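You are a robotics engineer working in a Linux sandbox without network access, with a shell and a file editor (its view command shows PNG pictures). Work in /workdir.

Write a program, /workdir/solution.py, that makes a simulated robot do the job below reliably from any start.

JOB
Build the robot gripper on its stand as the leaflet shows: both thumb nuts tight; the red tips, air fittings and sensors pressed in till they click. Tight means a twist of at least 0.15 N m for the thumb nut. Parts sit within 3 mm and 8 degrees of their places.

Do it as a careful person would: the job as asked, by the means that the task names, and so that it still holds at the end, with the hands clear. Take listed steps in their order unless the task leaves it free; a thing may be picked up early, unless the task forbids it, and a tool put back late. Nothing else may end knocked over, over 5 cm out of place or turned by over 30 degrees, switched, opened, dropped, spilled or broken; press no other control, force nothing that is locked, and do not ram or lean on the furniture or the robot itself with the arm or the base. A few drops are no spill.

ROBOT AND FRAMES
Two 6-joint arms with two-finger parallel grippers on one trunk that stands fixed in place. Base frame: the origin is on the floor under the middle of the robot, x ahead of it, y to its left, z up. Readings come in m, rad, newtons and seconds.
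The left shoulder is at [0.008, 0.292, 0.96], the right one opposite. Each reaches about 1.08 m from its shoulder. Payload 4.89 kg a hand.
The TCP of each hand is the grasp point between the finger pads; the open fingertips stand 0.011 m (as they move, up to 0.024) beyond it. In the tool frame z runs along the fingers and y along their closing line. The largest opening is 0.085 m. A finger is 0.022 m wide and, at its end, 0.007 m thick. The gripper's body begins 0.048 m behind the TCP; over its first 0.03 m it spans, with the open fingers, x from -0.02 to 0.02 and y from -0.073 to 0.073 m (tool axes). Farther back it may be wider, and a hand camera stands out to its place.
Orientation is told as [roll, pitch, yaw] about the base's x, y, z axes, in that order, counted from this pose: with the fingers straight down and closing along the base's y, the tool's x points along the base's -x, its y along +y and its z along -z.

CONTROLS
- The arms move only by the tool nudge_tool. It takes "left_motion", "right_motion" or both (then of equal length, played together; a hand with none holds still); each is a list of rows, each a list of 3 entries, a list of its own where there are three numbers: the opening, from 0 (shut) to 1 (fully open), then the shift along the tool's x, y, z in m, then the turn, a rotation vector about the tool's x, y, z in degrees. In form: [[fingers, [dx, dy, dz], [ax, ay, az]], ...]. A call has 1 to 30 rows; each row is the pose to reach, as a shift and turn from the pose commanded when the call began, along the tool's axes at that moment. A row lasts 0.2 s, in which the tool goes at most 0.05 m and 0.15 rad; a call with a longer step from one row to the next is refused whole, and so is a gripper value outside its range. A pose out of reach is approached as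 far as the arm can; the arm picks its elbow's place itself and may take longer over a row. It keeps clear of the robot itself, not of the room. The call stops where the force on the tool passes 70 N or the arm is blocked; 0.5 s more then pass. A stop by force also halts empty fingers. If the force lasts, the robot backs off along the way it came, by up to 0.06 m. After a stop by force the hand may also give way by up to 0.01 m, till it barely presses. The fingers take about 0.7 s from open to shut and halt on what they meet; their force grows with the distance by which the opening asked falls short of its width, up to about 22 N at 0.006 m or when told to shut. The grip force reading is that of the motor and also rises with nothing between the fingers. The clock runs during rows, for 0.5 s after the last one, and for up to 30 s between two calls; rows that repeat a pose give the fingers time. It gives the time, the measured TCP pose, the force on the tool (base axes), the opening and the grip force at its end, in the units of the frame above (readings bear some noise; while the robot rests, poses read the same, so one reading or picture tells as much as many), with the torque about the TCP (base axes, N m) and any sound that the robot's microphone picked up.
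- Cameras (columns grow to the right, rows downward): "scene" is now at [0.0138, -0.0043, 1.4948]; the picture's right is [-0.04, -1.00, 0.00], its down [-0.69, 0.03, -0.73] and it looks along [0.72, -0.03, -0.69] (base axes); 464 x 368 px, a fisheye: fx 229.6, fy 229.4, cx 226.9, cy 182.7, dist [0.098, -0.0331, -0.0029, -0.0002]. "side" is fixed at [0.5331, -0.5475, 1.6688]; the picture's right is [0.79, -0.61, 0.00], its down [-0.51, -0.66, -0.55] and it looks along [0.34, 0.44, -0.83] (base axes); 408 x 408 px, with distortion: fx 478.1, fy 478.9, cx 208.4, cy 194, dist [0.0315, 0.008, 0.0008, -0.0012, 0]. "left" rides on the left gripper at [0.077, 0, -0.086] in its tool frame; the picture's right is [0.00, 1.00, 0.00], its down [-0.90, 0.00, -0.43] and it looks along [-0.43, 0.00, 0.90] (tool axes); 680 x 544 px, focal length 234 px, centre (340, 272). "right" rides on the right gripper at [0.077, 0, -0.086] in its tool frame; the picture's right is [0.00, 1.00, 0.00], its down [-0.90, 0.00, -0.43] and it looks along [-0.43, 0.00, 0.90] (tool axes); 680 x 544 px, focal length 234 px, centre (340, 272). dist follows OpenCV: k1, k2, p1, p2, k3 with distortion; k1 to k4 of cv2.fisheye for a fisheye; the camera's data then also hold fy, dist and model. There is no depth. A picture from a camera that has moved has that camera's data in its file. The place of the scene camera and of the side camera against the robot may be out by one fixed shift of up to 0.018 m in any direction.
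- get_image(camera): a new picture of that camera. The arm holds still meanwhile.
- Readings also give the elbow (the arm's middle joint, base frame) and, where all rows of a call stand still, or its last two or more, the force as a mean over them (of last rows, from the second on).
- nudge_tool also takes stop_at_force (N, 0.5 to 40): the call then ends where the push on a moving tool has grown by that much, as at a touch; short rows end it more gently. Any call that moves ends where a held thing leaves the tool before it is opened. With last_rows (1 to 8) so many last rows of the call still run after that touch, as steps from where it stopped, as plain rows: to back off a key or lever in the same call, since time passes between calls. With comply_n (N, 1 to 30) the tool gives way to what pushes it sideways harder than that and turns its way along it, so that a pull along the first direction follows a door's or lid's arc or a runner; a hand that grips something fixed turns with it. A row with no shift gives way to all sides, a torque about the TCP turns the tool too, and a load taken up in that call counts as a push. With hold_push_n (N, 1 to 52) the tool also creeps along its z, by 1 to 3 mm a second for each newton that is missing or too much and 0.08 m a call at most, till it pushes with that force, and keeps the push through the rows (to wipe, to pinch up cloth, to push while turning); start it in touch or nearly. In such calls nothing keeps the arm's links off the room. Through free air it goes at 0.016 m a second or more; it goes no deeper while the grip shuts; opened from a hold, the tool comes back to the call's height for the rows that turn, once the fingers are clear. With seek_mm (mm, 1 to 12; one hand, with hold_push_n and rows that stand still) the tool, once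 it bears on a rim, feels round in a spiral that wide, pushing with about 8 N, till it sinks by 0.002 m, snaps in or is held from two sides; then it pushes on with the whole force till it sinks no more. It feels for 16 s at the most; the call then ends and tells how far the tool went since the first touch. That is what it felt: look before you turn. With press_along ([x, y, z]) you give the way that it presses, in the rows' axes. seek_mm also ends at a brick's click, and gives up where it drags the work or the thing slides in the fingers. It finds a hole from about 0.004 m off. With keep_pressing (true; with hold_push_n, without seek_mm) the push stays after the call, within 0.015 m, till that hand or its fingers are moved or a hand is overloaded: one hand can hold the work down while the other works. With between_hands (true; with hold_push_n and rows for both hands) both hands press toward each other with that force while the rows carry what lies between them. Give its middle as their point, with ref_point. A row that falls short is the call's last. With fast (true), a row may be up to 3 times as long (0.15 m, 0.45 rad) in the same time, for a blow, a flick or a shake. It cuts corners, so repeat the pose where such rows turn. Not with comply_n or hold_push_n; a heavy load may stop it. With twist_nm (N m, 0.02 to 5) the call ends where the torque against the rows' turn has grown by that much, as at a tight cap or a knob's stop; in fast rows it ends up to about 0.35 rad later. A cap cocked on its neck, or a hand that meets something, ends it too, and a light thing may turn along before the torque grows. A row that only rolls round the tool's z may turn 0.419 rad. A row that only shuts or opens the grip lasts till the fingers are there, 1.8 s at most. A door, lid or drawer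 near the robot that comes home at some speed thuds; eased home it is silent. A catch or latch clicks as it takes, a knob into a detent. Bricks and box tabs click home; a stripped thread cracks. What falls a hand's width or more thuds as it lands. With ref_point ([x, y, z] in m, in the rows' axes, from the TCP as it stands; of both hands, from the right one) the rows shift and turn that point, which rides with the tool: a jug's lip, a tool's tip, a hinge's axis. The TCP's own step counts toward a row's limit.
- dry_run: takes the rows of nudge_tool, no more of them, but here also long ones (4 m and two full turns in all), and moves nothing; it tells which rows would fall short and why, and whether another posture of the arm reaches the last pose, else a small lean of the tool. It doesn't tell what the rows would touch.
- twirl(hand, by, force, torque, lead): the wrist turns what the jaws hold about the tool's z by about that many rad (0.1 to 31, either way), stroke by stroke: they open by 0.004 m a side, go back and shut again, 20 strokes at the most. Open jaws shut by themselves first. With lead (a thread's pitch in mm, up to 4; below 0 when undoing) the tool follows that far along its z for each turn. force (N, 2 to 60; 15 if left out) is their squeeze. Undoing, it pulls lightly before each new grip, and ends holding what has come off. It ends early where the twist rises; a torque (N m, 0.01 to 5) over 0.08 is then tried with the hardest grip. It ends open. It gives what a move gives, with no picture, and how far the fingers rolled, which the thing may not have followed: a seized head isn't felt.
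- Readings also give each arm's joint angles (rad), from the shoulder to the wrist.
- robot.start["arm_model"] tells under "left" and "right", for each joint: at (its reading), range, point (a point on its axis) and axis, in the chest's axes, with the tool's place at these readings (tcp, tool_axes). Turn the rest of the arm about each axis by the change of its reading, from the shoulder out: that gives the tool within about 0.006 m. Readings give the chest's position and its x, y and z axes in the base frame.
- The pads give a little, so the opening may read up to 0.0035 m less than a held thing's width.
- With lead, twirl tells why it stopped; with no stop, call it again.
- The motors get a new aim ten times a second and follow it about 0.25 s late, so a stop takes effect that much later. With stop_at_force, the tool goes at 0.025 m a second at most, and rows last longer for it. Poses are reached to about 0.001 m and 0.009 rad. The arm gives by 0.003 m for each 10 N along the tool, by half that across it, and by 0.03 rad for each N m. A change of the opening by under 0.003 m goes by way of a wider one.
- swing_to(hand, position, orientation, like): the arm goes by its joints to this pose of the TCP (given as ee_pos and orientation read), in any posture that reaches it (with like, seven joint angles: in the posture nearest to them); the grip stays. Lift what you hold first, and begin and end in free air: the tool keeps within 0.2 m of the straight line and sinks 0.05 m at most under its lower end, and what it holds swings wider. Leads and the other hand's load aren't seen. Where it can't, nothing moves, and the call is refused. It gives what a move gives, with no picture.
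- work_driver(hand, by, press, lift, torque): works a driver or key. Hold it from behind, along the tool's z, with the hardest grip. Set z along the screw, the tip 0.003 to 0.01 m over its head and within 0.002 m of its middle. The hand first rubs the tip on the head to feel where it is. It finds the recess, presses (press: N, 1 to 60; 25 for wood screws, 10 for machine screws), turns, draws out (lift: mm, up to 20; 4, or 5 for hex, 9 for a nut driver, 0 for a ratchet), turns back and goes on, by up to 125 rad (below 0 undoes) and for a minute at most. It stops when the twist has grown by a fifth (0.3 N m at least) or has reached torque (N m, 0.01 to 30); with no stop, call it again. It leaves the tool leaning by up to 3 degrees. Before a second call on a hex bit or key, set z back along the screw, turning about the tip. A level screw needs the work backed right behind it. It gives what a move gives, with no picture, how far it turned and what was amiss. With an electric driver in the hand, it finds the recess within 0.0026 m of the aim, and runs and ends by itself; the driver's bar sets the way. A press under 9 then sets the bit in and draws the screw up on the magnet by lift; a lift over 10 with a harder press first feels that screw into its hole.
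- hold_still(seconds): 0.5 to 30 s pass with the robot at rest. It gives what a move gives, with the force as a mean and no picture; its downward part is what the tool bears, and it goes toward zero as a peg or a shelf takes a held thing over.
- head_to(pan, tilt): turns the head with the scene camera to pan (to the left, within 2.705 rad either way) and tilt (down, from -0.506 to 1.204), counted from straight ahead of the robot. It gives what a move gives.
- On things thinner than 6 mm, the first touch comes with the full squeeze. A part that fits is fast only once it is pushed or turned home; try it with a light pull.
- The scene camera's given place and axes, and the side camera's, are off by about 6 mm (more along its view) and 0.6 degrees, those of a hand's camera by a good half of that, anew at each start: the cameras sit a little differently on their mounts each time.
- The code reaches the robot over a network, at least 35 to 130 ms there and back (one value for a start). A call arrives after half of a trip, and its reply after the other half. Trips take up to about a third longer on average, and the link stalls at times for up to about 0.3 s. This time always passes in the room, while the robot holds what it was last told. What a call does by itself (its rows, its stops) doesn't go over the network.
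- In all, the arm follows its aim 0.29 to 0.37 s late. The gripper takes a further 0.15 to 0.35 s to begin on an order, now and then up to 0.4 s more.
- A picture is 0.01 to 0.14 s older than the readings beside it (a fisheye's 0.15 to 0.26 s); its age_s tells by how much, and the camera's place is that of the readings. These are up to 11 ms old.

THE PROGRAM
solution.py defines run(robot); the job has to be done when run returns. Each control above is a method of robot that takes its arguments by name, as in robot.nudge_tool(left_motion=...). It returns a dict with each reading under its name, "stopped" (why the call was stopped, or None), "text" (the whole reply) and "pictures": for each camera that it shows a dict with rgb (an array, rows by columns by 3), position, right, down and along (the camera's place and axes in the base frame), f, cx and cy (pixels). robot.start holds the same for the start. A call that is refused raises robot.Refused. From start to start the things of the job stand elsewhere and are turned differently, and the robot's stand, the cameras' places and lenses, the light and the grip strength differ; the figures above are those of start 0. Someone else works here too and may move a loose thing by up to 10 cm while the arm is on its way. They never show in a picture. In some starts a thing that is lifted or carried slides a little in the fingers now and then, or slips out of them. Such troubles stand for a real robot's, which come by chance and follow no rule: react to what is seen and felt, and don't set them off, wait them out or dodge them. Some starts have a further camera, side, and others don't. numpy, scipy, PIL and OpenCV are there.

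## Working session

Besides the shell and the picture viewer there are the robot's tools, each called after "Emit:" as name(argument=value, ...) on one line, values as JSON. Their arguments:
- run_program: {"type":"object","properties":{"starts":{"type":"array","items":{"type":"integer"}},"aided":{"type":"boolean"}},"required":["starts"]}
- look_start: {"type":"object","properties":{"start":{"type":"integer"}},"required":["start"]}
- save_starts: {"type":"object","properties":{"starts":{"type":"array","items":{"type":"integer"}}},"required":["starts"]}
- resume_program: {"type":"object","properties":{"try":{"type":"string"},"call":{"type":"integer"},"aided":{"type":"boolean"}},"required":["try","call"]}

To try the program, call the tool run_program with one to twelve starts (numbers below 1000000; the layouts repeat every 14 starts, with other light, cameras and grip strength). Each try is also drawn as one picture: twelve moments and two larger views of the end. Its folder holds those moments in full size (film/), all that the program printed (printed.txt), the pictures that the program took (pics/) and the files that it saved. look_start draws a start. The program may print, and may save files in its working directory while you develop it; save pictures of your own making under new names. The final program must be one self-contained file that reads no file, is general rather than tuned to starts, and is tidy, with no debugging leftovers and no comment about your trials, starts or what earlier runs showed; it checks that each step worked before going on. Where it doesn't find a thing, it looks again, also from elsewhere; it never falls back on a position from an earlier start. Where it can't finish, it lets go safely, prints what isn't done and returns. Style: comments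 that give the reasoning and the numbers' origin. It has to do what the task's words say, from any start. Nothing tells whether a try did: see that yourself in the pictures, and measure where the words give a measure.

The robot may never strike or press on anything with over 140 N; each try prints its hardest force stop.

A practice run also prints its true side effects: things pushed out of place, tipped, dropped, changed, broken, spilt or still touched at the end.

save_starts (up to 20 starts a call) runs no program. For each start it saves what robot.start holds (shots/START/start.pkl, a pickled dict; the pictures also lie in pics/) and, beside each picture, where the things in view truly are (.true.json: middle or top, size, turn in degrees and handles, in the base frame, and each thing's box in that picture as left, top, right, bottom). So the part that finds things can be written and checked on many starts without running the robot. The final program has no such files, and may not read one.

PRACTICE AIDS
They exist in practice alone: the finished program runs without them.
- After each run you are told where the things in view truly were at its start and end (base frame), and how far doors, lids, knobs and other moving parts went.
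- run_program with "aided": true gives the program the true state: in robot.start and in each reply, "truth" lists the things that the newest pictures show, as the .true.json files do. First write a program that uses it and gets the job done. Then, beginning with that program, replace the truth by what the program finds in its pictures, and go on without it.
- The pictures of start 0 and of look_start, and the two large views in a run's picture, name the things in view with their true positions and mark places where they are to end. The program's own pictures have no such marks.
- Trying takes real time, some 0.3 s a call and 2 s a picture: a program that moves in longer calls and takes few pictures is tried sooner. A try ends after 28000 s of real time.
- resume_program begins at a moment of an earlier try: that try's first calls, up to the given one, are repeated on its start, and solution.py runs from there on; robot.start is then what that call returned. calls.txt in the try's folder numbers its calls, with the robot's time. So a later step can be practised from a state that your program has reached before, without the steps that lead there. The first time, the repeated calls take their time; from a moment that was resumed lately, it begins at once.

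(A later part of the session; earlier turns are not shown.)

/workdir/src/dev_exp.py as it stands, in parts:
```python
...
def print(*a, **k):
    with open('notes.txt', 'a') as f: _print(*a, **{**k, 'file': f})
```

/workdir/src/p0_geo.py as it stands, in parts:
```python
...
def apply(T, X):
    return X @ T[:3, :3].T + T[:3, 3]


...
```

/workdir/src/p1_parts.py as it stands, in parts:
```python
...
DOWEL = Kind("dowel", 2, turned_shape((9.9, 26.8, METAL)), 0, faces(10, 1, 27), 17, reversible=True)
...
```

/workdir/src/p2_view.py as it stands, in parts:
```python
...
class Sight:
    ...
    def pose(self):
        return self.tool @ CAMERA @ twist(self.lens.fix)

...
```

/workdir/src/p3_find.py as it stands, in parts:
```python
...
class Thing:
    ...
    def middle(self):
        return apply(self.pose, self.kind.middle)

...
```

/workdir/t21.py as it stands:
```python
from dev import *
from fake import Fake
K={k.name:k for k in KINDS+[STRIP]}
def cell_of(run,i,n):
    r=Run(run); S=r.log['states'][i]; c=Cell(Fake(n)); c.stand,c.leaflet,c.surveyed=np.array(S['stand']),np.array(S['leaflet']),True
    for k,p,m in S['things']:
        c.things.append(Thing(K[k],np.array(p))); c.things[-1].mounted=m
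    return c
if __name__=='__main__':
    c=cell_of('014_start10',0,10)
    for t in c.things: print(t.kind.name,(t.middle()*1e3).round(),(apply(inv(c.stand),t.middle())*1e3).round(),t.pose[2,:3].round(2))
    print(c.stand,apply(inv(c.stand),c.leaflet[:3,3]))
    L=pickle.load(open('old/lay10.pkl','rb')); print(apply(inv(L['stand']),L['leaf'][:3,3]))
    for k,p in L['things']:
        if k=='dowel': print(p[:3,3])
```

```bash
cd /workdir; cat old/o1.txt; tail -n 3 old/o2.txt; for d in runs/016_*; do echo $d; grep -E "TROUBLE|found|Trouble|Error|press" $d/notes.txt | cut -c1-250; done
```

```text
2 258 sens:l0.1/0,-15,0,z23> (170s) dowe:r0.9/0,-3,0,z18 dowe:r1.2/0,-7,0,z17 adap:l0.9/0,0,0,z5 hous:l0.0/0,0,0,z6 pini:l0.7/0,-3,0,z13 rack:l0.3/0,-3,0,z14 rack:l0.6/0,-30,0,z11> rack:l0.2/0,0,-4,z17 cove:l0.1/0,0,0,z2 coll:l0.4/0,-3,0,z2 coll:l0.2/0,0,0,z2 thum:l0.3/0,-3,0,z9 thum:l0.1/0,0,0,z9 fing:l0.0/0,0,0,z25 fing:l0.7/0,15,0,z24 red :l0.4/0,-7,0,z3 red :r1.4/0,-30,0,z3 air :r0.6/0,-15,0,z22 air :l1.2/0,-22,0,z23 sens:r0.7/0,0,-8,z27 sens:r0.1/0,-15,0,z23> sens:l0.9/0,-15,8,z30 
9 134 (4s) dowe:l0.8/0,-3,0,z18 dowe:l0.5/0,0,0,z17 adap:l0.4/0,-3,0,z2 hous:l1.1/0,-15,0,z6 pini:l0.6/0,-3,0,z13 rack:l0.9/1,7,4,z17 rack:l0.2/0,0,-4,z17 cove:l0.4/0,0,0,z2 coll:l1.0/0,-3,8,z2 coll:l0.2/0,0,0,z2 thum:l0.8/0,-3,0,z9 thum:l0.2/0,0,0,z9 fing:l0.6/0,-7,0,z25 fing:r-0.0/0,0,0,z22> fing:l0.7/1,-7,0,z30 red :l0.6/1,-7,0,z3 red :r3.9/0,52,4,z10> red :l0.6/0,-15,0,z3 air :r0.9/0,-15,8,z23 air :l0.2/0,0,-4,z22 sens:l1.1/0,15,8,z30 sens:l1.2/0,-15,8,z30 
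8 188 (9s) dowe:l0.5/0,0,0,z17 dowe:r2.0/0,60,0,z6> dowe:l0.5/0,0,0,z17 adap:l0.3/0,-7,0,z3 hous:l0.0/0,0,0,z6 pini:l1.1/0,-7,0,z13 rack:l0.2/0,0,-4,z17 rack:l0.2/0,0,-4,z17 cove:l0.1/0,0,0,z2 coll:l0.2/0,0,0,z2 coll:l0.2/0,0,0,z2 thum:l0.2/0,0,0,z9 thum:l0.2/0,0,0,z9 fing:l0.0/0,0,0,z25 fing:r1.1/0,38,0,z28> fing:l0.0/0,0,0,z25 red :l0.0/0,0,0,z3 red :l0.0/0,0,0,z3 air :l0.1/0,0,4,z22 air :r0.3/0,-22,0,z17> air :l0.1/0,0,-4,z22 sens:l0.5/0,3,8,z28 sens:l0.4/0,-3,8,z30 
0 95 (0s) dowe:r0.5/0,0,0,z17 dowe:r0.5/0,0,0,z17 adap:l0.7/0,-15,0,z2 hous:l0.6/0,-15,0,z6 pini:r0.4/0,0,0,z13 rack:l1.2/0,38,0,z11> rack:l1.2/0,-22,0,z14 rack:l0.3/0,3,0,z23 cove:r0.0/0,0,0,z2 coll:r0.2/0,0,0,z2 coll:l0.4/0,-3,0,z2 thum:r0.1/0,0,0,z9 thum:r0.4/0,-3,0,z9 fing:r0.3/0,-22,0,z19> fing:r0.0/0,0,0,z25 fing:r0.8/1,30,0,z20> fing:r0.2/0,-3,0,z24 red :r0.0/0,0,0,z3 red :r0.3/0,-7,0,z3 air :r0.1/0,0,4,z22 air :r0.7/0,-30,0,z21> air :r0.9/0,-7,-8,z22 sens:r0.3/0,0,-8,z27 sens:r0.7/0,0,8,z27 
1 72 (13s) dowe:l0.5/0,0,0,z17 dowe:l0.5/0,0,0,z17 adap:l0.1/0,0,0,z2 hous:l0.0/0,0,0,z6 pini:l1.3/0,-38,-8,z11> pini:l0.4/0,0,0,z13 rack:l0.2/0,0,-4,z17 rack:l0.2/0,0,-4,z17 cove:l0.1/0,0,0,z2 coll:r1.2/0,-15,-8,z2 coll:l0.5/0,-3,0,z2 thum:l1.1/0,-3,0,z12 thum:l0.7/0,-3,0,z9 fing:l0.0/0,0,0,z25 fing:r1.3/1,-22,0,z30 red :l0.0/0,0,0,z3 red :l0.0/0,0,0,z3 air :l0.2/0,-3,0,z25 air :r-0.0/0,0,0,z20> air :l0.4/0,-7,0,z25 sens:l0.5/0,-3,-8,z28 sens:l0.6/0,-3,8,z30 
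3 55 (4s) dowe:l1.4/0,-15,0,z17 dowe:l0.5/0,0,0,z17 adap:l1.5/0,38,4,z2> adap:l0.0/0,0,0,z2 hous:l0.0/0,0,0,z6 pini:l0.4/0,0,0,z13 rack:l0.2/0,0,-4,z17 rack:l0.2/0,0,-4,z17 cove:l0.1/0,0,0,z2 coll:r1.9/0,45,8,z1> coll:l0.2/0,0,0,z2 coll:l0.2/0,0,0,z2 thum:l0.1/0,0,0,z9 thum:l0.1/0,0,0,z9 fing:l0.0/0,0,0,z25 fing:l0.0/0,0,0,z25 red :l0.0/0,0,0,z3 red :l0.5/0,-7,0,z3 air :r0.7/0,-7,8,z22 air :l1.0/0,-22,0,z23 sens:l1.0/0,-7,-8,z30 sens:l0.3/0,0,8,z27 
6 128 (11s) dowe:l0.7/0,-3,0,z18 dowe:r0.9/0,-3,4,z17 adap:l0.2/0,-3,0,z2 hous:l0.2/0,-3,0,z6 pini:l0.6/0,0,0,z13 rack:l0.8/0,-7,0,z14 rack:l1.5/1,-38,0,z12> rack:l0.2/0,0,-4,z17 cove:l0.3/0,-3,0,z1 coll:r0.3/0,0,0,z2 coll:l0.2/0,0,0,z2 thum:l0.7/0,15,0,z7> thum:r0.1/0,0,0,z9 thum:l0.1/0,0,0,z9 fing:r0.3/0,7,0,z25 fing:l0.6/0,15,0,z24 red :r0.4/0,-7,0,z3 red :r0.7/0,-15,0,z3 air :r0.1/0,0,4,z22 air :r1.2/0,15,8,z25 sens:r0.3/0,0,-8,z27 sens:r1.2/0,-15,0,z35 
11 190 (25s) dowe:r0.9/0,-7,0,z17 dowe:r0.9/0,-3,4,z17 adap:l0.2/0,-3,0,z2 hous:l0.2/0,-3,0,z6 pini:l0.6/0,0,0,z13 rack:l1.2/1,15,8,z19 rack:l0.2/0,0,-4,z17 cove:l0.3/0,-3,0,z1 coll:r0.4/0,0,4,z2 coll:l0.2/0,0,0,z2 thum:l0.9/0,-3,8,z9 thum:l0.1/0,0,0,z9 fing:r0.5/1,3,0,z30 fing:r1.1/1,-30,0,z27> fing:r0.6/1,-7,0,z30 red :r0.4/0,-7,0,z3 red :r1.1/1,-15,0,z3 air :r0.1/0,0,4,z22 air :r1.2/0,15,8,z25 sens:r0.3/0,0,-8,z27 sens:r1.3/0,-15,0,z35 
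13 92 (9s) dowe:r0.5/0,0,0,z17 dowe:r0.9/0,-3,4,z17 adap:l0.2/0,-3,0,z2 hous:l0.2/0,-3,0,z6 pini:l1.5/0,-45,-8,z11> pini:l0.6/0,0,0,z13 rack:l0.2/0,15,0,z11> rack:l0.8/0,-7,0,z14 rack:l0.2/0,0,-4,z17 cove:l0.3/0,-3,0,z1 coll:r0.5/0,0,8,z2 coll:r0.9/0,-22,-8,z2> coll:l0.2/0,0,0,z2 thum:r0.1/0,0,0,z9 thum:l0.1/0,0,0,z9 fing:r0.3/0,3,0,z24 fing:l0.1/0,0,0,z25 red :r0.4/0,-7,0,z3 red :l0.2/0,-3,0,z3 air :l1.1/0,7,8,z28 air :r1.2/0,15,8,z25 sens:r0.3/0,0,-8,z27 sens:r1.4/0,-22,0,z33 
runs/016_start1
[266] TROUBLE the thumb nut didn't get tight [854.4  64.2 912.4]
[338] found [('dowel', array([855.,  88., 767.]), array([0., 0., 1.]), np.float64(0.72)), ('dowel', array([855., 132., 767.]), array([0., 0., 1.]), np.float64(0.8))]
[371] TROUBLE the thumb nut didn't get tight [852.3  57.4 912.7]
[441] found [('dowel', array([855., 132., 767.]), array([0., 0., 1.]), np.float64(0.8)), ('thumb nut', array([ 881., -196.,  750.]), array([0.97, 0.26, 0.  ]), np.float64(0.71))]
    raise Trouble(f"no hand can take the {step.kind.name}")
<run_path>.Trouble: no hand can take the thumb nut
runs/016_start10
    raise Trouble(f"no hand can take the {step.kind.name}")
<run_path>.Trouble: no hand can take the dowel
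runs/016_start5
[306] press -0.29 [-3.6  0.2 12.7] 
[349] press -0.44 [-2.9  1.3 12.8] 
runs/016_start7
[192] TROUBLE the rack slipped out of the fingers [793.  230.4 916.2]
[202] found [('dowel', array([702., 129., 767.]), array([0., 0., 1.]), np.float64(0.74)), ('rack', array([816., 283., 746.]), array([ 0., -1.,  0.]), np.float64(0.75))]
[312] press -0.37 [-2.  -1.  11.8] 
[340] press -0.47 [-3.2  3.2 12.4] 
[468] TROUBLE the sensor slipped out of the fingers [529.  177.5 857.9]
[478] found [('rack', array([710., 159., 813.]), array([-0.,  0.,  1.]), np.float64(0.67)), ('sensor', array([573., 231., 748.]), array([ 0.96,  0.26, -0.06]), np.float64(0.6))]
```

```bash
cd /workdir && grep -n -A60 "step 10" runs/016_start1/notes.txt | cut -c1-260 | head -50; echo; grep -A22 "step 14" runs/016_start7/notes.txt | cut -c1-200; python3 - <<'E'
from t21 import *
c=cell_of('016_start10',0,10)
for t in c.things:
    if t.kind is DOWEL: print(t.kind.name,(t.middle()*1e3).round(),(apply(inv(c.stand),t.middle())*1e3).round(),t.pose[2,:3].round(2))
print(apply(inv(c.stand),c.leaflet[:3,3]))
E
```

```text
97:[247] #### step 10 t 501.0 cpu 100.5
98-[247] == thumb nut left True 1.14 (0.0, -0.05, 0.0) 11.52
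99-[249] hover 56 0.84 [-0.05  0.09  0.  ] 0.0
100-[253] shut 21.2 [-0.4  0.1  0.3] [-0.4  0.1  0.2  0.1  0.  -0.1] [-0.3  1.  -0.6] 29.7
101-[256] hold 57 0.78 [ 0.15  0.18 -0.21] 0.0 21.2
102-[259] near [ 0.4  0.5 15.1 -0.  -0.1 -0.2]
103-[260] enter False [-0.1  0.4  7.3 -0.  -0.1 -0.2] [ 0.  -0.6  0.7]
104-[261] push 8 False  [-0.   0.1  6.  -0.1 -0.2 -0.2] [-0.9  0.2  8.4] 
105-[262] twirl None [853.4  64.2 870.6] 31.5 [0.02, 0.0, -0.02] fingers rolled: 18.326 | strokes: 7
106-[263] twirl None [854.6  63.7 868.3] 31.5 [-0.01, -0.04, 0.02] fingers rolled: 15.708 | strokes: 6
107-[264] twirl None [853.8  64.2 868.9] 31.5 [-0.01, 0.03, -0.01] fingers rolled: 5.899 | strokes: 7
108-[265] twirl the grip shut on nothing [852.9  63.5 873.1] 0.1 [0.01, 0.0, -0.01] fingers rolled: 6.458 | strokes: 7
109-[266] TROUBLE the thumb nut didn't get tight [854.4  64.2 912.4]
110-[338] found [('dowel', array([855.,  88., 767.]), array([0., 0., 1.]), np.float64(0.72)), ('dowel', array([855., 132., 767.]), array([0., 0., 1.]), np.float64(0.8))]
111-[338] == thumb nut left True 0.67 (0.0, -0.05, 0.0) 8.73
112-[340] hover 90 0.85 [-0.16 -0.09  0.  ] 0.0
113-[347] shut 21.2 [ 0.4 -0.8  0.6] [ 0.5 -0.8  0.7 -0.  -0.1  0. ] [-0.2  0.8  0. ] 28.8
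114-[350] hold 91 0.78 [0.18 0.17 0.06] 0.0 21.2
115-[354] near [-0.3  0.1 17.9  0.3  0.1  0.1]
116-[355] enter False [ 0.7 -0.  13.4 -0.  -0.2  0.1] [-1.4 -1.9 13.4]
117-[356] push 8 False  [ 0.8 -0.1 13.4 -0.1 -0.3  0.1] [-1.4 -2.2  8.2] 
118-[357] push 10 True  [ 1.6  2.  11.1 -0.1 -0.2 -1. ] [-4.5 -1.7  7.3] the left tool went since the first touch: [0.0009, 0.0022, -0.002]
119-[359] hold 92 0.45 [-0.23 -0.08 -1.38] 0.0 20.8
120-[360] near [ 0.2  0.1 16.1 -0.1 -0.2 -0.1]
121-[361] enter True [ 0.2  0.1 11.6 -0.1 -0.2 -0.1] [-0.2  0.1  0.9]
122-[362] push 8 True  [-3.1 -1.  11.1 -0.2 -0.5 -0.6] [ 1.5 -3.8  8.7] the left tool went since the first touch: [-0.0036, -0.0012, -0.0003]
123-[363] push 10 True  [-4.4 -3.6 10.5  0.1 -0.4 -1.1] [3.7 0.4 6.7] the left tool went since the first touch: [-0.0013, -0.0028, -0.0005]
124-[365] hold 93 0.49 [ 0.06  0.24 -8.7 ] 0.0 20.8
125-[367] near [-0.3  0.3 15.4  0.1 -0.  -0.6]
126-[368] enter False [-0.5  0.5  8.3  0.1 -0.  -0.6] [-0.5  0.8 -0.6]
127-[369] push 8 False  [-0.4  0.6  1.8  0.1 -0.1 -0.6] [-2.2  0.4  7.8] 
128-[370] twirl the grip shut on nothing [851.5  57.9 873.2] 0.1 [0.0, 0.01, -0.01] fingers rolled: 2.618 | strokes: 2
129-[371] TROUBLE the thumb nut didn't get tight [852.3  57.4 912.7]
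130-[441] found [('dowel', array([855., 132., 767.]), array([0., 0., 1.]), np.float64(0.8)), ('thumb nut', array([ 881., -196.,  750.]), array([0.97, 0.26, 0.  ]), np.float64(0.71))]
131-Traceback (most recent call last):
132-  File "solution.py", line 1739, in run
133-    worker.mount(steps[i])
134-    ~~~~~~~~~~~~^^^^^^^^^^
135-  File "solution.py", line 1670, in mount
136-    self.attempt(self.plan(step), step)
137-                 ~~~~~~~~~^^^^^^
138-  File "solution.py", line 1640, in plan
139-    raise Trouble(f"no hand can take the {step.kind.name}")
140-<run_path>.Trouble: no hand can take the thumb nut
141-

[377] #### step 14 t 1153.4 cpu 136.21
[377] == red tip left True 0.22 (0.0, 0.0, 0.0) 3.0
[379] hover 75 0.89 [0.11 0.06 0.  ] 2.68
[386] shut 23.2 [-0.7 -1.3  0.2] [ 0.3  0.1  0.3 -0.4 -0.  -0.2] [ 0.6 -0.1  0.1] 26.9
[389] hold 76 0.77 [-0.4  -0.27 -0.  ] -0.0 23.2
[389] base 0.81 [-0.51  0.24  0.22] [ 0.65 -1.24  1.1 ] [ 0.3 -0.7  0.5 -3.2 -1.2  0.9]
[390] near [ 0.3  0.5 19.2  0.2 -0.2  0. ]
[391] enter False [-0.9  0.7 11.5  0.1 -0.2  0. ] [-0.9 -0.4 -0.5]
[392] push 8 False  [ 0.3 -0.9 -0.6  0.  -0.4  0. ] [-0.5  0.2  7.4] heard: snap
[396] after 77 0.89 [-1.21 -0.28  0.2 ] [-0.02 -1.06  0.16]
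[396] #### step 15 t 1185.8 cpu 139.51
[396] == red tip left True 0.29 (0.0, 0.0, 0.0) 3.0
[398] hover 78 0.91 [-0.19 -0.02  0.  ] 0.58
[404] shut 23.1 [-0.6  0.4  1.1] [ 0.5  0.6 -0.6  0.   0.   0.2] [ 0.   0.4 -0.7] 26.8
[408] hold 79 0.81 [-0.09 -0.1   0.73] 0.0 23.1
[408] base 0.77 [0.08 0.03 0.39] [0.31 0.22 0.46] [ 0.4  0.9  0.6  1.2  3.2 -0.2]
[409] near [ 1.7  0.1 19.1 -0.  -0.1 -0.1]
[410] enter False [ 0.9 -0.3 14.  -0.  -0.1 -0.1] [-1.7  0.1  3.8]
[411] push 8 False  [ 0.2 -0.2 -0.8  0.1 -0.3 -0.1] [-0.3  0.6  7.8] heard: snap
[415] after 80 0.84 [-1.29  0.38 -0.56] [-0.69 -0.82  0.52]
[415] #### step 16 t 1219.8 cpu 142.14
[415] == air fitting right True 0.11 (0.0, 0.0, 4.0) 22.4
[418] hover 81 0.77 [ 0.1  -0.11  0.  ] 0.0
dowel [674. 251. 745.] [ -44. -206.    5.] [0.97 0.26 0.  ]
dowel [ 647. -309.  753.] [371. 171.  13.] [0. 0. 1.]
[0.048 0.115 0.   ]
```

```bash
cd /workdir && ls && wc -l src/*.py && cat build.sh && cat src/p0_geo.py src/p1_parts.py
```

```text
__pycache__
build.sh
cal7.pkl
col.pkl
dev.py
dimfit.py
fake.py
m1.py
m2.py
mlib.py
old
pics
res.py
runs
s2.py
shots
solution.py
src
start0
t1.py
t10.py
t11.py
t12.py
t13.py
t14.py
t15.py
t16.py
t17.py
t18.py
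t19.py
t2.py
t20.py
t21.py
t22.py
t23.py
t24.py
t25.py
t26.py
t27.py
t3.py
t4.py
t5.py
t6.py
t7.py
t8.py
t9.py
tools.py
v
vis0.py
   24 src/dev_exp.py
   51 src/dev_log.py
   19 src/dev_survey.py
  197 src/p0_geo.py
  153 src/p1_parts.py
  205 src/p2_view.py
  210 src/p3_find.py
  210 src/p4_arm.py
  254 src/p5_cell.py
  154 src/p6_plan.py
   34 src/p7_job.py
  258 src/p8_act.py
 1769 total
#!/bin/bash
# usage: build.sh [dev pieces...]
cd /workdir
cat src/p[0-9]_*.py > solution.py
for d in "$@"; do cat src/dev_$d.py >> solution.py; done
python3 -m py_compile solution.py && wc -l solution.py
import functools
import itertools
import math

import cv2
import numpy as np
from numpy.linalg import inv, norm
from scipy.spatial import ConvexHull
from scipy.spatial.transform import Rotation

MM = 1e-3
DEG = math.pi / 180
UP = np.array([0.0, 0.0, 1.0])
DOWN = np.diag([-1.0, 1.0, -1.0])   # the tool's axes at orientation [0, 0, 0]


class Trouble(Exception):
    """A step went wrong; the message says how."""


# ---------------------------------------------------------------- poses (4 x 4, metres)

def spin(w):
    return cv2.Rodrigues(np.asarray(w, float))[0]


def unspin(R):
    return Rotation.from_matrix(R[:3, :3]).as_rotvec()


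def frame(R=np.eye(3), p=(0, 0, 0)):
    T = np.eye(4)
    T[:3, :3], T[:3, 3] = R, p
    return T


def flat(x, y, z, yaw=0.0):
    return frame(spin([0, 0, yaw]), (x, y, z))


def twist(v):
    return frame(spin(v[3:6]), v[:3])


def apply(T, X):
    return X @ T[:3, :3].T + T[:3, 3]


def shifted(T, d):
    return frame(T[:3, :3], T[:3, 3] + d)


def raised(T, h):
    return shifted(T, h * UP)


def unit(v):
    return v / (norm(v, axis=-1, keepdims=True) + 1e-12)


def wrap(a):
    return (a + math.pi) % (2 * math.pi) - math.pi


def apart(A, B):
    """Distance and angle between two poses."""
    return norm(A[:3, 3] - B[:3, 3]), norm(unspin(A[:3, :3].T @ B[:3, :3]))


def tool_axes(yaw, lean=(0, 0)):
    """The tool turned by yaw, its fingers then swung from straight down toward lean (x, y; rad)."""
    return spin([lean[1], -lean[0], 0]) @ spin([0, 0, yaw]) @ DOWN


def yaw_and_lean(T):
    lean = unit(T[:2, 2]) * math.acos(np.clip(-T[2, 2], -1, 1))
    R = tool_axes(0, lean).T @ T[:3, :3]
    return math.atan2(-R[1, 0], R[0, 0]), lean


# ---------------------------------------------------------------- shapes (given in mm)

def rect(x0, x1, y0, y1):
    return np.array([[x0, y0], [x1, y0], [x1, y1], [x0, y1]], float)


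def ngon(x, y, d, n=12):
    a = np.arange(n) * 2 * np.pi / n
    return np.stack([x + d / 2 * np.cos(a), y + d / 2 * np.sin(a)], 1)


def spaced(a, b, step):
    """Evenly spread points between a and b, about step apart."""
    a, b = np.asarray(a, float), np.asarray(b, float)
    n = max(1, round(norm(b - a) / step))
    return a + np.multiply.outer((np.arange(n) + 0.5) / n, b - a)


def depth_in(planes, P):
    """Signed distance of points from convex solids (rows of 14 planes); short at corners."""
    return (P @ planes[..., :3].reshape(-1, 3).T - planes[..., 3].ravel()).reshape(len(P), -1, 14).max(2)


class Shape:
    """A thing made of upright prisms: its edges to fit, its coloured skin and its solids."""

    def __init__(self, step=1.5):
        self.step = step
        self.points, self.tangents = np.zeros((0, 3)), np.zeros((0, 3))
        self.skin, self.facing, self.paint = np.zeros((0, 3)), np.zeros((0, 3)), np.zeros(0, int)
        self.corners, self.planes = np.zeros((0, 3)), np.zeros((0, 14, 4))
        self.rounds = []

    def edge(self, P, T):
        self.points = np.vstack([self.points, P * MM])
        self.tangents = np.vstack([self.tangents, np.broadcast_to(T, P.shape)])
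        return self

    def line(self, a, b):
        return self.edge(spaced(a, b, self.step), unit(np.subtract(b, a)))

    def loop(self, poly, z):
        for a, b in zip(poly, np.roll(poly, -1, 0)):
            self.line([*a, z], [*b, z])
        return self

    def ring(self, x, y, d, z):
        P = ngon(0, 0, d, max(12, round(np.pi * d / self.step)))
        return self.edge(np.c_[P + [x, y], np.full(len(P), z)], unit(np.c_[-P[:, 1], P[:, 0], 0 * P[:, 0]]))

    def solid(self, corners):
        planes = np.unique(ConvexHull(corners * MM).equations.round(7), axis=0) * [1, 1, 1, -1]
        self.planes = np.concatenate([self.planes, np.resize(planes, (1, 14, 4))])
        self.corners = np.vstack([self.corners, corners * MM])
        return self

    def prism(self, poly, z0, z1, paint=None):
        self.solid(np.array([[*p, z] for p in poly for z in (z0, z1)]))
        if paint is not None:
            step = 2 * self.step
            lid = itertools.product(*(spaced(c.min(), c.max(), step) for c in poly.T))
            patches = [[*p, z, 0, 0, n] for p in lid for z, n in ((z0, -1), (z1, 1))
                       if cv2.pointPolygonTest(poly.astype(np.float32), p, True) > 0.7]
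            for a, b in zip(poly, np.roll(poly, -1, 0)):
                patches += [[*p, z, *unit(b - a)[::-1] * [1, -1], 0]
                            for p in spaced(a, b, step) for z in spaced(z0, z1, step)]
            patches = np.array(patches)
            self.skin = np.vstack([self.skin, patches[:, :3] * MM])
            self.facing = np.vstack([self.facing, patches[:, 3:]])
            self.paint = np.r_[self.paint, [paint] * len(patches)]
            bare = depth_in(self.planes, self.skin + self.facing * 0.2 * MM).min(1) > 0
            self.skin, self.facing, self.paint = self.skin[bare], self.facing[bare], self.paint[bare]
        return self

    def box(self, x0, x1, y0, y1, z0, z1, paint=None, sides=True):
        poly = rect(x0, x1, y0, y1)
        self.prism(poly, z0, z1, paint).loop(poly, z1)
        if sides:
            self.loop(poly, z0)
            for p in poly:
                self.line([*p, z0], [*p, z1])
        return self

    def rod(self, x, y, d, z0, z1, paint=None):
        self.rounds.append((x, y, d / 2, spaced(z0, z1, self.step)))
        return self.prism(ngon(x, y, d), z0, z1, paint).ring(x, y, d, z0).ring(x, y, d, z1)

    def solids_at(self, T):
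        n = self.planes[..., :3] @ T[:3, :3].T
        return np.concatenate([n, (self.planes[..., 3] + n @ T[:3, 3])[..., None]], 2)

    def edges(self, eye):
        """Points and tangents of the edges seen from eye, with the outlines of round pieces."""
        P, T = [self.points], [self.tangents]
        for x, y, r, z in self.rounds:
            d = eye[:2] / MM - [x, y]
            for side in (-1, 1):
                a = math.atan2(d[1], d[0]) + side * math.acos(r / max(r, norm(d)))
                P.append(np.c_[0 * z + x + r * math.cos(a), 0 * z + y + r * math.sin(a), z] * MM)
                T.append(np.tile(UP, (len(z), 1)))
        P, T = np.vstack(P), np.vstack(T)
        seen = ~hidden(self.planes, P, eye)
        return P[seen], T[seen]


def hidden(planes, P, eye):
    """Whether a solid lies between each point and the eye. The solids are shrunk by 0.25 mm so
    that a point on a face that is turned to the eye counts as seen."""
    normals, offsets = planes[..., :3].reshape(-1, 3), planes[..., 3].ravel() - 0.25 * MM
    a = (P @ normals.T - offsets).reshape(len(P), len(planes), 14)
    b = (normals @ eye - offsets).reshape(1, len(planes), 14)
    t = a / np.where(a == b, 1e-9, a - b)
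    enters = np.where(a > 0, np.where(b > 0, 2, t), 0).max(2)
    leaves = np.where((a <= 0) & (b > 0), t, 1).min(2)
    return (enters < leaves).any(1)


# ---------------------------------------------------------------- the things of the job
# All sizes are in mm, measured from close pictures. Edges are rounded, so the heights of the
# drawn edges lie a little under the full heights.

TABLE_Z = 0.74
METAL, DARK, RED, BLUE, YELLOW, TABLE = range(6)


def stand_shape():
    """Its frame: origin on the table under its middle, x along the studs, y toward the leaflet."""
    s = Shape(2.5).box(-84.3, 84.3, -54.4, 54.4, 0, 9.4, sides=False)
    s.box(-57.6, 57.6, -27.65, 27.65, 9.4, 29.5, sides=False)
    for a in (-1, 1):
        s.ring(22 * a, 0, 11.05, 29.5).rod(47 * a, 0, 5.75, 29.5, 102.2)
        for b in (-1, 1):
            s.ring(76 * a, 46 * b, 8.75, 13).ring(76 * a, 46 * b, 4.2, 13)
    return s


def leaflet_shape():
    """The leaflet on its easel; origin in the middle of its lower edge."""
    s = Shape(8).solid(np.array([[x, y, z] for x in (-210, 210)
                                 for y, z in ((0, 0), (144, 267), (192, 267), (192, 0))]))
    face = np.array([[-210, 0, 2], [210, 0, 2], [210, 143, 267], [-210, 143, 267]])
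    for a, b in zip(face, np.roll(face, -1, 0)):
        s.line(a, b)
    return s


def strip_shape():
    """The black strip with six holes, which the job doesn't need."""
    s = Shape(3).box(-110, 110, -20, 20, 0, 16.6, DARK, sides=False)
    for x, d in zip(range(-90, 91, 36), (10.6, 10.6, 8.4, 8.4, 12.6, 12.6)):
        s.ring(x, 0, d, 16.6)
    return s


def adapter_shape():
    s = Shape(2.2).box(-57.7, 57.7, -27.9, 27.9, 0, 13.2, BLUE, sides=False)
    for a in (-1, 1):
        s.ring(47 * a, 0, 6.4, 13.2).ring(22 * a, 0, 10, 13.2)
    return s


def housing_shape():
    s = Shape(2.2).box(-87.5, 87.5, -27.8, 27.8, 0, 17.5, METAL, sides=False)
    s.box(-57.6, 57.6, -27.8, 27.8, 17.5, 29.3, METAL, sides=False).loop(rect(-35.4, 35.4, -21.8, 21.8), 29.3)
    for a in (-1, 1):
        s.ring(47 * a, 0, 6.6, 29.3)
        for y, outer, inner in ((13.9, 20.7, 11.9), (-13.9, 16.7, 7.1)):    # yellow port, blue port
            s.ring(74.7 * a, y * a, outer, 17.6).ring(74.7 * a, y * a, inner, 17.6)
    return s.rod(0, 0, 5.6, 29.3, 35)


def cover_shape():
    s = Shape(2.2).box(-57.5, 57.5, -27.6, 27.6, 0, 7.2, DARK)
    for a, z in itertools.product((-1, 1), (0, 7.2)):
        s.ring(47 * a, 0, 6.6, z).loop(a * rect(6.8, 31.4, 8.5, 21.6), z)
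    return s.ring(0, 0, 12.3, 0).ring(0, 0, 12.3, 7.2)


def turned_shape(*pieces, bore=None):
    """A round part from its pieces (diameter, top, paint), bottom up."""
    s, bottom = Shape(1.3), 0
    for d, top, paint in pieces:
        s.rod(0, 0, d, bottom, top, paint)
        bottom = top
    return s.ring(0, 0, bore, bottom).ring(0, 0, bore, 0) if bore else s


STAND, LEAFLET = stand_shape(), leaflet_shape()
# The table and the wall behind it, in the stand's frame.
ROOM = Shape(8).box(-429, 429, -263.5, 333, -40, 0, sides=False).prism(rect(-2000, 2000, 335, 600), -700, 2000)
UNSEEN = Shape().prism(rect(-429, 429, -263, 333), 0, 62)       # where parts may stand, till that is known
IDLE_HAND = Shape().prism(rect(-130, 130, -130, 130), -320, 30)     # a hand and its wrist, tool frame


def faces(width, z0, z1, breadth=0, angle=90, middle=(0, 0), cost=0.0):
    """A pair of faces to grip, width apart along the direction angle; round ones have no breadth."""
    return [(width, (z0, z1), breadth, angle * DEG, middle, cost)]


def block(x, y, dx, dy, z0, z1):
    """The grips on a block. Those across its corners serve only to fetch it from the edge of reach."""
    across = math.atan2(dy, dx) / DEG
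    return (faces(dy, z0, z1, dx - 2, 90, (x, y)) + faces(dx, z0, z1, dy - 2, 0, (x, y), 0.3)
            + [faces(math.hypot(dx, dy) - 1, z0, z1, 0, a, (x, y), 4.0)[0] for a in (across, -across)])


class Kind:
    """A kind of part. Its frame: origin in the middle of its underside, z up as it is mounted.
    ways: how many turns about z leave it the same (0: all); reversible: the same upside down;
    free: how high over its underside the fingertips must stay for it to go home."""

    def __init__(self, name, count, shape, ways, faces, free, reversible=False):
        self.name, self.count, self.shape, self.ways = name, count, shape, ways
        self.faces, self.free, self.reversible = faces, free * MM, reversible
        self.paint = np.bincount(shape.paint, minlength=5) / len(shape.paint)
        self.middle = shape.skin.mean(0)        # near enough to its centre of mass
        self.size = np.ptp(shape.corners, axis=0).max()
        self.balls = np.pad(np.vstack([shape.corners, shape.skin[::len(shape.skin) // 60]]), ((0, 0), (0, 1)))
        self.rests = self.find_rests()

    def find_rests(self):
        """Poses in which it can lie on a table with its middle over the origin, upright first:
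        the faces of its hull from which it would have to be tipped by 8 degrees or more."""
        hull, rests = ConvexHull(self.shape.corners), []
        for *normal, offset in sorted(np.unique(hull.equations.round(6), axis=0).tolist(), key=lambda e: e[2]):
            normal = np.array(normal)
            twins = [normal * [a, a, b] for a in ((1, -1) if self.ways == 2 else (1,))
                     for b in ((1, -1) if self.reversible else (1,))]
            if any(abs(n[2] + T[2, 2]) < 0.02 if self.ways == 0 else n @ T[2, :3] < -0.99 for n in twins for T in rests):
                continue
            R = Rotation.align_vectors([-UP], [normal])[0].as_matrix()
            T = frame(R, np.r_[-(R @ self.middle)[:2], -offset])
            P = apply(T, self.shape.corners)
            foot = cv2.convexHull((P[P[:, 2] < 0.3 * MM, :2] / MM).astype(np.float32))
            if cv2.pointPolygonTest(foot, (0, 0), True) * MM > math.tan(8 * DEG) * apply(T, self.middle)[2]:
                rests.append(T)
        return rests

    def turns(self):
        """The turns that leave it the same; those of a round part 15 degrees apart."""
        turns = np.array([flat(0, 0, 0, a) for a in np.arange(0, 359, 360 / (self.ways or 24)) * DEG])
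        flip = frame(np.diag([1, -1, -1]), [0, 0, self.shape.corners[:, 2].max()])
        return np.concatenate([turns, turns @ flip]) if self.reversible else turns


DOWEL = Kind("dowel", 2, turned_shape((9.9, 26.8, METAL)), 0, faces(10, 1, 27), 17, reversible=True)
ADAPTER = Kind("adapter plate", 1, adapter_shape(), 2, faces(56, 1, 13, 16), 2, reversible=True)
HOUSING = Kind("housing", 1, housing_shape(), 2, faces(56, 6, 29, 16), 6)
PINION = Kind("pinion", 1, turned_shape((18.6, 10.2, YELLOW), (11, 19.7, YELLOW), bore=5.9), 0,
              faces(12, 11, 20) + faces(17.5, 1, 10, cost=0.3), 13)
RACK = Kind("rack", 2, Shape().box(-31.7, 31.7, -5.8, 6.5, 0, 11, METAL).box(11, 27.3, -5.8, 6.5, 11, 32.6, METAL), 1,
            block(19.1, 0.3, 16.3, 13, 12, 33), 14)
COVER = Kind("cover plate", 1, cover_shape(), 2, faces(56, 1, 7, 16), 1.2)
COLLAR = Kind("collar", 2, turned_shape((15.8, 8.4, DARK), bore=6.6), 0, faces(16, 1, 8), 1.5, reversible=True)
NUT = Kind("thumb nut", 2, turned_shape((16, 4.6, YELLOW), (21.4, 17.1, YELLOW), bore=5.8), 0, faces(21.2, 6, 17), 8.5)
FINGER = Kind("finger", 2, Shape().box(-12, 12, -17, 16.7, 0, 17.5, METAL).box(-4.9, 4.9, -17, -0.8, 17.5, 58.6, METAL), 1,
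              block(0, -8.8, 10, 16.4, 24, 52), 24)
TIP = Kind("red tip", 2, Shape().box(-8.2, 8.2, -11.2, 11.2, 0, 20.3, RED).loop(rect(-5.2, 5.2, -8.4, 8.4), 0), 2,
           block(0, 0, 17, 23, 3, 20), 3)
SENSOR = Kind("sensor", 2, turned_shape((11.3, 18, METAL), (16, 22, METAL), (12.4, 35.3, METAL), (13.2, 46.3, YELLOW)), 0,
              faces(14, 27, 47), 27)
FITTING = Kind("air fitting", 2, turned_shape((7.1, 12.5, YELLOW), (13.2, 21.7, METAL), (13, 32.8, DARK),
                                              (13.8, 36.9, BLUE), bore=4.9), 0, faces(13.8, 22, 37), 22)
KINDS = [DOWEL, ADAPTER, HOUSING, PINION, RACK, COVER, COLLAR, NUT, FINGER, TIP, SENSOR, FITTING]
STRIP = Kind("strip", 1, strip_shape(), 2, [], 0)
STRIP.rests = STRIP.rests[:1]
RISE = 12 * MM      # the cover plate starts on a rest this high
RISER = Shape().box(-49, 49, -11, 11, 0, 2).box(-42, -34, -21, 21, 0, 12).box(34, 42, -21, 21, 0, 12)
```

```bash
cd /workdir && cat src/p2_view.py
```

```text
# ---------------------------------------------------------------- pictures

# The hand camera in the tool's frame, as the robot's description gives it: 25.4 degrees toward
# the fingers. Its axes are the picture's right, down and along.
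CAMERA = frame(spin([-0.3487, -0.3505, 1.5428]), [0.077, 0, -0.086])
# Spread of a camera's true mount (shift, turn) and focal length about the given ones.
MOUNT_SPREAD = np.array([5 * MM] * 3 + [0.01] * 3 + [0.003])
# Mean and spread of log(red / green), log(green / blue) and log(green), less the table's.
COLOURS = [(TABLE, (0, 0, 0), (0.016, 0.03, 0.12)), (TABLE, (0, 0.02, -0.25), (0.025, 0.04, 0.15)),   # lit, shaded
           (METAL, (-0.08, -0.14, 0.05), (0.025, 0.06, 0.28)),      # a top mirrors the ceiling,
           (METAL, (-0.02, 0.01, -0.48), (0.025, 0.05, 0.14)),      # a side the table
           (DARK, (-0.08, -0.16, -0.8), (0.03, 0.05, 0.2)), (DARK, (-0.03, 0, -1.4), (0.05, 0.1, 0.3)),
           (RED, (1.05, 0, -1.4), (0.25, 0.12, 0.4)), (BLUE, (-0.41, -0.6, -0.6), (0.1, 0.12, 0.35)),
           (YELLOW, (0.18, 0.85, -0.45), (0.07, 0.28, 0.45))]


class Lens:
    """A hand's camera: its data, and the correction that calibration finds for them."""

    def __init__(self, picture):
        self.f = picture["f"]
        self.centre = np.array([picture["cx"], picture["cy"]]) - 0.5
        self.size = np.array(picture["rgb"].shape[1::-1])
        self.fix = np.zeros(7)
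        self.table = None       # the table's colour in its last picture


class Sight:
    """The geometry of a hand camera's picture from one pose of the tool."""

    def __init__(self, lens, tool):
        self.lens, self.tool = lens, tool

    def pose(self):
        return self.tool @ CAMERA @ twist(self.lens.fix)

    def eye(self):
        return self.pose()[:3, 3]

    def project(self, X):
        C = self.pose()
        c = (X - C[:3, 3]) @ C[:3, :3]
        return c[..., :2] / np.maximum(c[..., 2:], MM) * self.lens.f * (1 + self.lens.fix[6]) + self.lens.centre

    def shows(self, uv):
        """Whether pixels lie in the picture and clear of the open fingers, which fill its lower
        corners from 43 px under its middle on and leave a gap 150 px wide."""
        u, v = np.moveaxis(uv - self.lens.centre, -1, 0)
        return (np.abs(uv - self.lens.size / 2) < self.lens.size / 2 - 4).all(-1) \
            & ((v < 36) | ((np.abs(u) < 66) & (v < 150)))


def sample(image, uv):
    flat_uv = uv.reshape(-1, uv.shape[-2], 2).astype(np.float32)
    values = cv2.remap(image, flat_uv, None, cv2.INTER_LINEAR, borderMode=cv2.BORDER_REPLICATE)
    return values.reshape(uv.shape[:-1] + image.shape[2:])


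def ridges(tone):
    """The edges of a picture, each with a strength of up to 1. Their directions are doubled, so
    that it doesn't matter on which side an edge is brighter."""
    doubled = ((cv2.Sobel(tone, -1, 1, 0, scale=1 / 8) + 1j * cv2.Sobel(tone, -1, 0, 1, scale=1 / 8)) ** 2).sum(2)
    doubled /= np.abs(doubled) + 0.04
    return cv2.GaussianBlur(np.dstack([doubled.real, doubled.imag]).astype(np.float32), (0, 0), 0.8)


class View(Sight):
    """A picture of a hand camera."""

    def __init__(self, lens, tool, rgb):
        super().__init__(lens, tool)
        self.rgb = rgb
        # The square root makes the grain about equally strong in dark and in bright places.
        self.tone = cv2.GaussianBlur(np.sqrt(rgb.astype(np.float32) + 4), (0, 0), 0.6)
        self.ridges = ridges(self.tone)

    def read_colours(self, table):
        """How well each pixel fits each paint (0 to 255). Colours count against that of the points
        table, which takes out the light and the camera's cast."""
        logs = np.log(cv2.GaussianBlur(self.rgb.astype(np.float32), (0, 0), 0.7) + 8)
        uv = self.project(table)
        if self.shows(uv).sum() > 20:
            self.lens.table = np.median(sample(logs, uv[self.shows(uv)]), axis=0)
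        red, green, blue = cv2.split(logs - self.lens.table)
        colour, odds = (red - green, green - blue, green), np.full((6,) + green.shape, 1e-7, np.float32)
        for paint, mean, spread in COLOURS:
            near = 1 / (1 + sum(((c - m) / s) ** 2 for c, m, s in zip(colour, mean, spread)) / 6)
            odds[paint] += (near * near) ** 2 * np.sqrt(near) / math.prod(spread) ** 0.6
        self.paints = cv2.merge(list((odds / odds.sum(0) * 255).astype(np.uint8)))

    def outline(self, shape, T, cover=None):
        """The thing's edge points that this picture shows (own frame), their pixels and normals."""
        P, tangents = shape.edges(apply(inv(T), self.eye()))
        X = apply(T, P)
        uv = self.project(X)
        along = unit(self.project(X + tangents @ T[:3, :3].T * 1e-4) - uv)
        keep = self.shows(uv)
        if cover is not None and len(cover):
            keep &= ~hidden(cover, X, self.eye())
        return P[keep], uv[keep], along[keep, ::-1] * [-1, 1]

    def nearest_edge(self, uv, normal, reach):
        """For each pixel, how far along its normal the next clear edge lies, and a weight."""
        steps = np.arange(-reach - 1, reach + 1.01, 0.5)
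        line = uv[:, None] + steps[:, None] * normal[:, None]
        aside = (normal[:, ::-1] * [1, -1])[:, None]
        profile = sum(sample(self.tone, line + k * aside) for k in (-1, 0, 1)) / 3
        slope, steps = norm(profile[:, 2:] - profile[:, :-2], axis=2), steps[2:-2]
        before, here, after = slope[:, :-2], slope[:, 1:-1], slope[:, 2:]
        merit = ((here >= before) & (here >= after)) * here / (here + 0.6) * np.exp(-0.5 * (steps / reach) ** 2)
        best = np.arange(len(uv)), merit.argmax(1)
        a, b, c = before[best], here[best], after[best]
        offset = steps[best[1]] + 0.25 * (a - c) / np.minimum(a - 2 * b + c, -1e-6)
        return offset, (merit[best] > 0) * b ** 2 / (b ** 2 + 0.3 ** 2)


def scan(shape, pose_of, steps, counts, views, cover=None):
    """Tries a grid of the numbers x, so many steps either way from 0, for the one that lays the
    edges of shape at pose_of(x) best on those of the pictures."""
    grid = np.array(list(itertools.product(*(range(-n, n + 1) for n in counts))))
    score = -1e-3 * norm(grid, axis=1)
    for view in views:
        P, uv, normal = (A[::len(A) // 100 | 1] for A in view.outline(shape, pose_of(np.zeros(len(steps))), cover))
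        if len(P):
            moves = np.array([view.project(apply(pose_of(d), P)) - uv for d in np.diag(steps)])
            doubled = np.c_[normal[:, 0] ** 2 - normal[:, 1] ** 2, 2 * normal.prod(1)]
            score += (sample(view.ridges, uv + np.tensordot(grid, moves, 1)) * doubled).sum(2).mean(1)
    return grid[score.argmax()] * steps


def fit(shape, pose_of, start, spread, views, reaches, cover=None):
    """Moves the numbers x till the edges of shape at pose_of(x) lie on edges of the pictures
    (Gauss-Newton, strays weighted down). spread says how far x may be from start, reaches how
    many pixels each round searches. Returns x and the share of the edges that were found."""
    start, spread = np.array(start, float), np.array(spread, float)
    x, found = start.copy(), 0.0
    for reach in reaches:
        T, matches = pose_of(x), []
        for view in views:
            P, uv, normal = view.outline(shape, T, cover)
            if len(P):
                offset, weight = view.nearest_edge(uv, normal, reach)
                matches.append((view, P, uv + offset[:, None] * normal, normal, weight))
        if not matches:
            return x, 0.0

        def misfit(y):
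            Ty = pose_of(y)
            return np.concatenate([((v.project(apply(Ty, P)) - uv) * n).sum(1) for v, P, uv, n, _ in matches])

        weight, error = np.concatenate([m[4] for m in matches]), misfit(x)
        J = np.stack([(misfit(x + d) - error) / d.sum() for d in np.diag(spread * 1e-4)], 1)
        left = error
        for _ in range(6):
            w = weight / (1 + (left / max(0.4, reach / 4)) ** 2)
            step = np.linalg.solve(J.T @ (w[:, None] * J) + np.diag(spread ** -2),
                                   (start - x) / spread ** 2 - J.T @ (w * error))
            left = error + J @ step
        x, found = x + step, np.mean(weight * np.exp(-left ** 2))
    pose_of(x)
    return x, found


def fit_stand(start, views, reaches, height_spread=1e-5):
    """The stand's x, y, z and yaw. The cameras' mounts are fitted along with them."""
    lenses = list({id(v.lens): v.lens for v in views}.values())

    def pose_of(x):
        for lens, fix in zip(lenses, x[4:].reshape(-1, 7)):
            lens.fix = fix
        return flat(*x[:4])

    x, found = fit(STAND, pose_of, np.concatenate([start] + [lens.fix for lens in lenses]),
                   np.r_[0.02, 0.02, height_spread, 0.1, np.tile(MOUNT_SPREAD, len(lenses))], views, reaches)
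    return x[:4], found


def stand_guesses(view, count=4):
    """Places where the outlines of the stand's base and block, each seen square from above at
    its own height, best match the picture's edges."""
    cell, corner = 3 * MM, np.array([0.3, -0.6])
    grid = corner + np.moveaxis(np.mgrid[:330, :400], 0, -1) * cell
    fields = []
    for z in (9.4 * MM, 29.5 * MM):
        uv = view.project(np.dstack([grid, np.full(grid.shape[:2], TABLE_Z + z)]))
        fields.append((z, cv2.split(ridges(sample(view.tone, uv)) * view.shows(uv)[..., None])))
    best, turn = np.zeros(grid.shape[:2]), np.zeros(grid.shape[:2])
    for yaw in np.arange(-180, 0, 3) * DEG:
        score = 1.0
        for z, field in fields:
            level = np.abs(STAND.points[:, 2] - z) < MM
            P, T = (A[level] @ spin([0, 0, yaw]).T for A in (STAND.points, STAND.tangents))
            kernel = np.zeros((71, 71), complex)
            np.add.at(kernel, tuple(np.round(P[:, :2] / cell + 35).astype(int).T), -(T[:, 1] + 1j * T[:, 0]) ** 2 / len(P))
            score = score * np.maximum(0, cv2.filter2D(field[0], -1, kernel.real) + cv2.filter2D(field[1], -1, kernel.imag))
        turn[score > best] = yaw
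        best = np.maximum(best, score)
    guesses = []
    for _ in range(count):
        at = np.unravel_index(best.argmax(), best.shape)
        guesses.append(np.r_[grid[at], TABLE_Z, turn[at]])
        best[norm(grid - grid[at], axis=2) < 15 * MM] = 0
    return guesses
```

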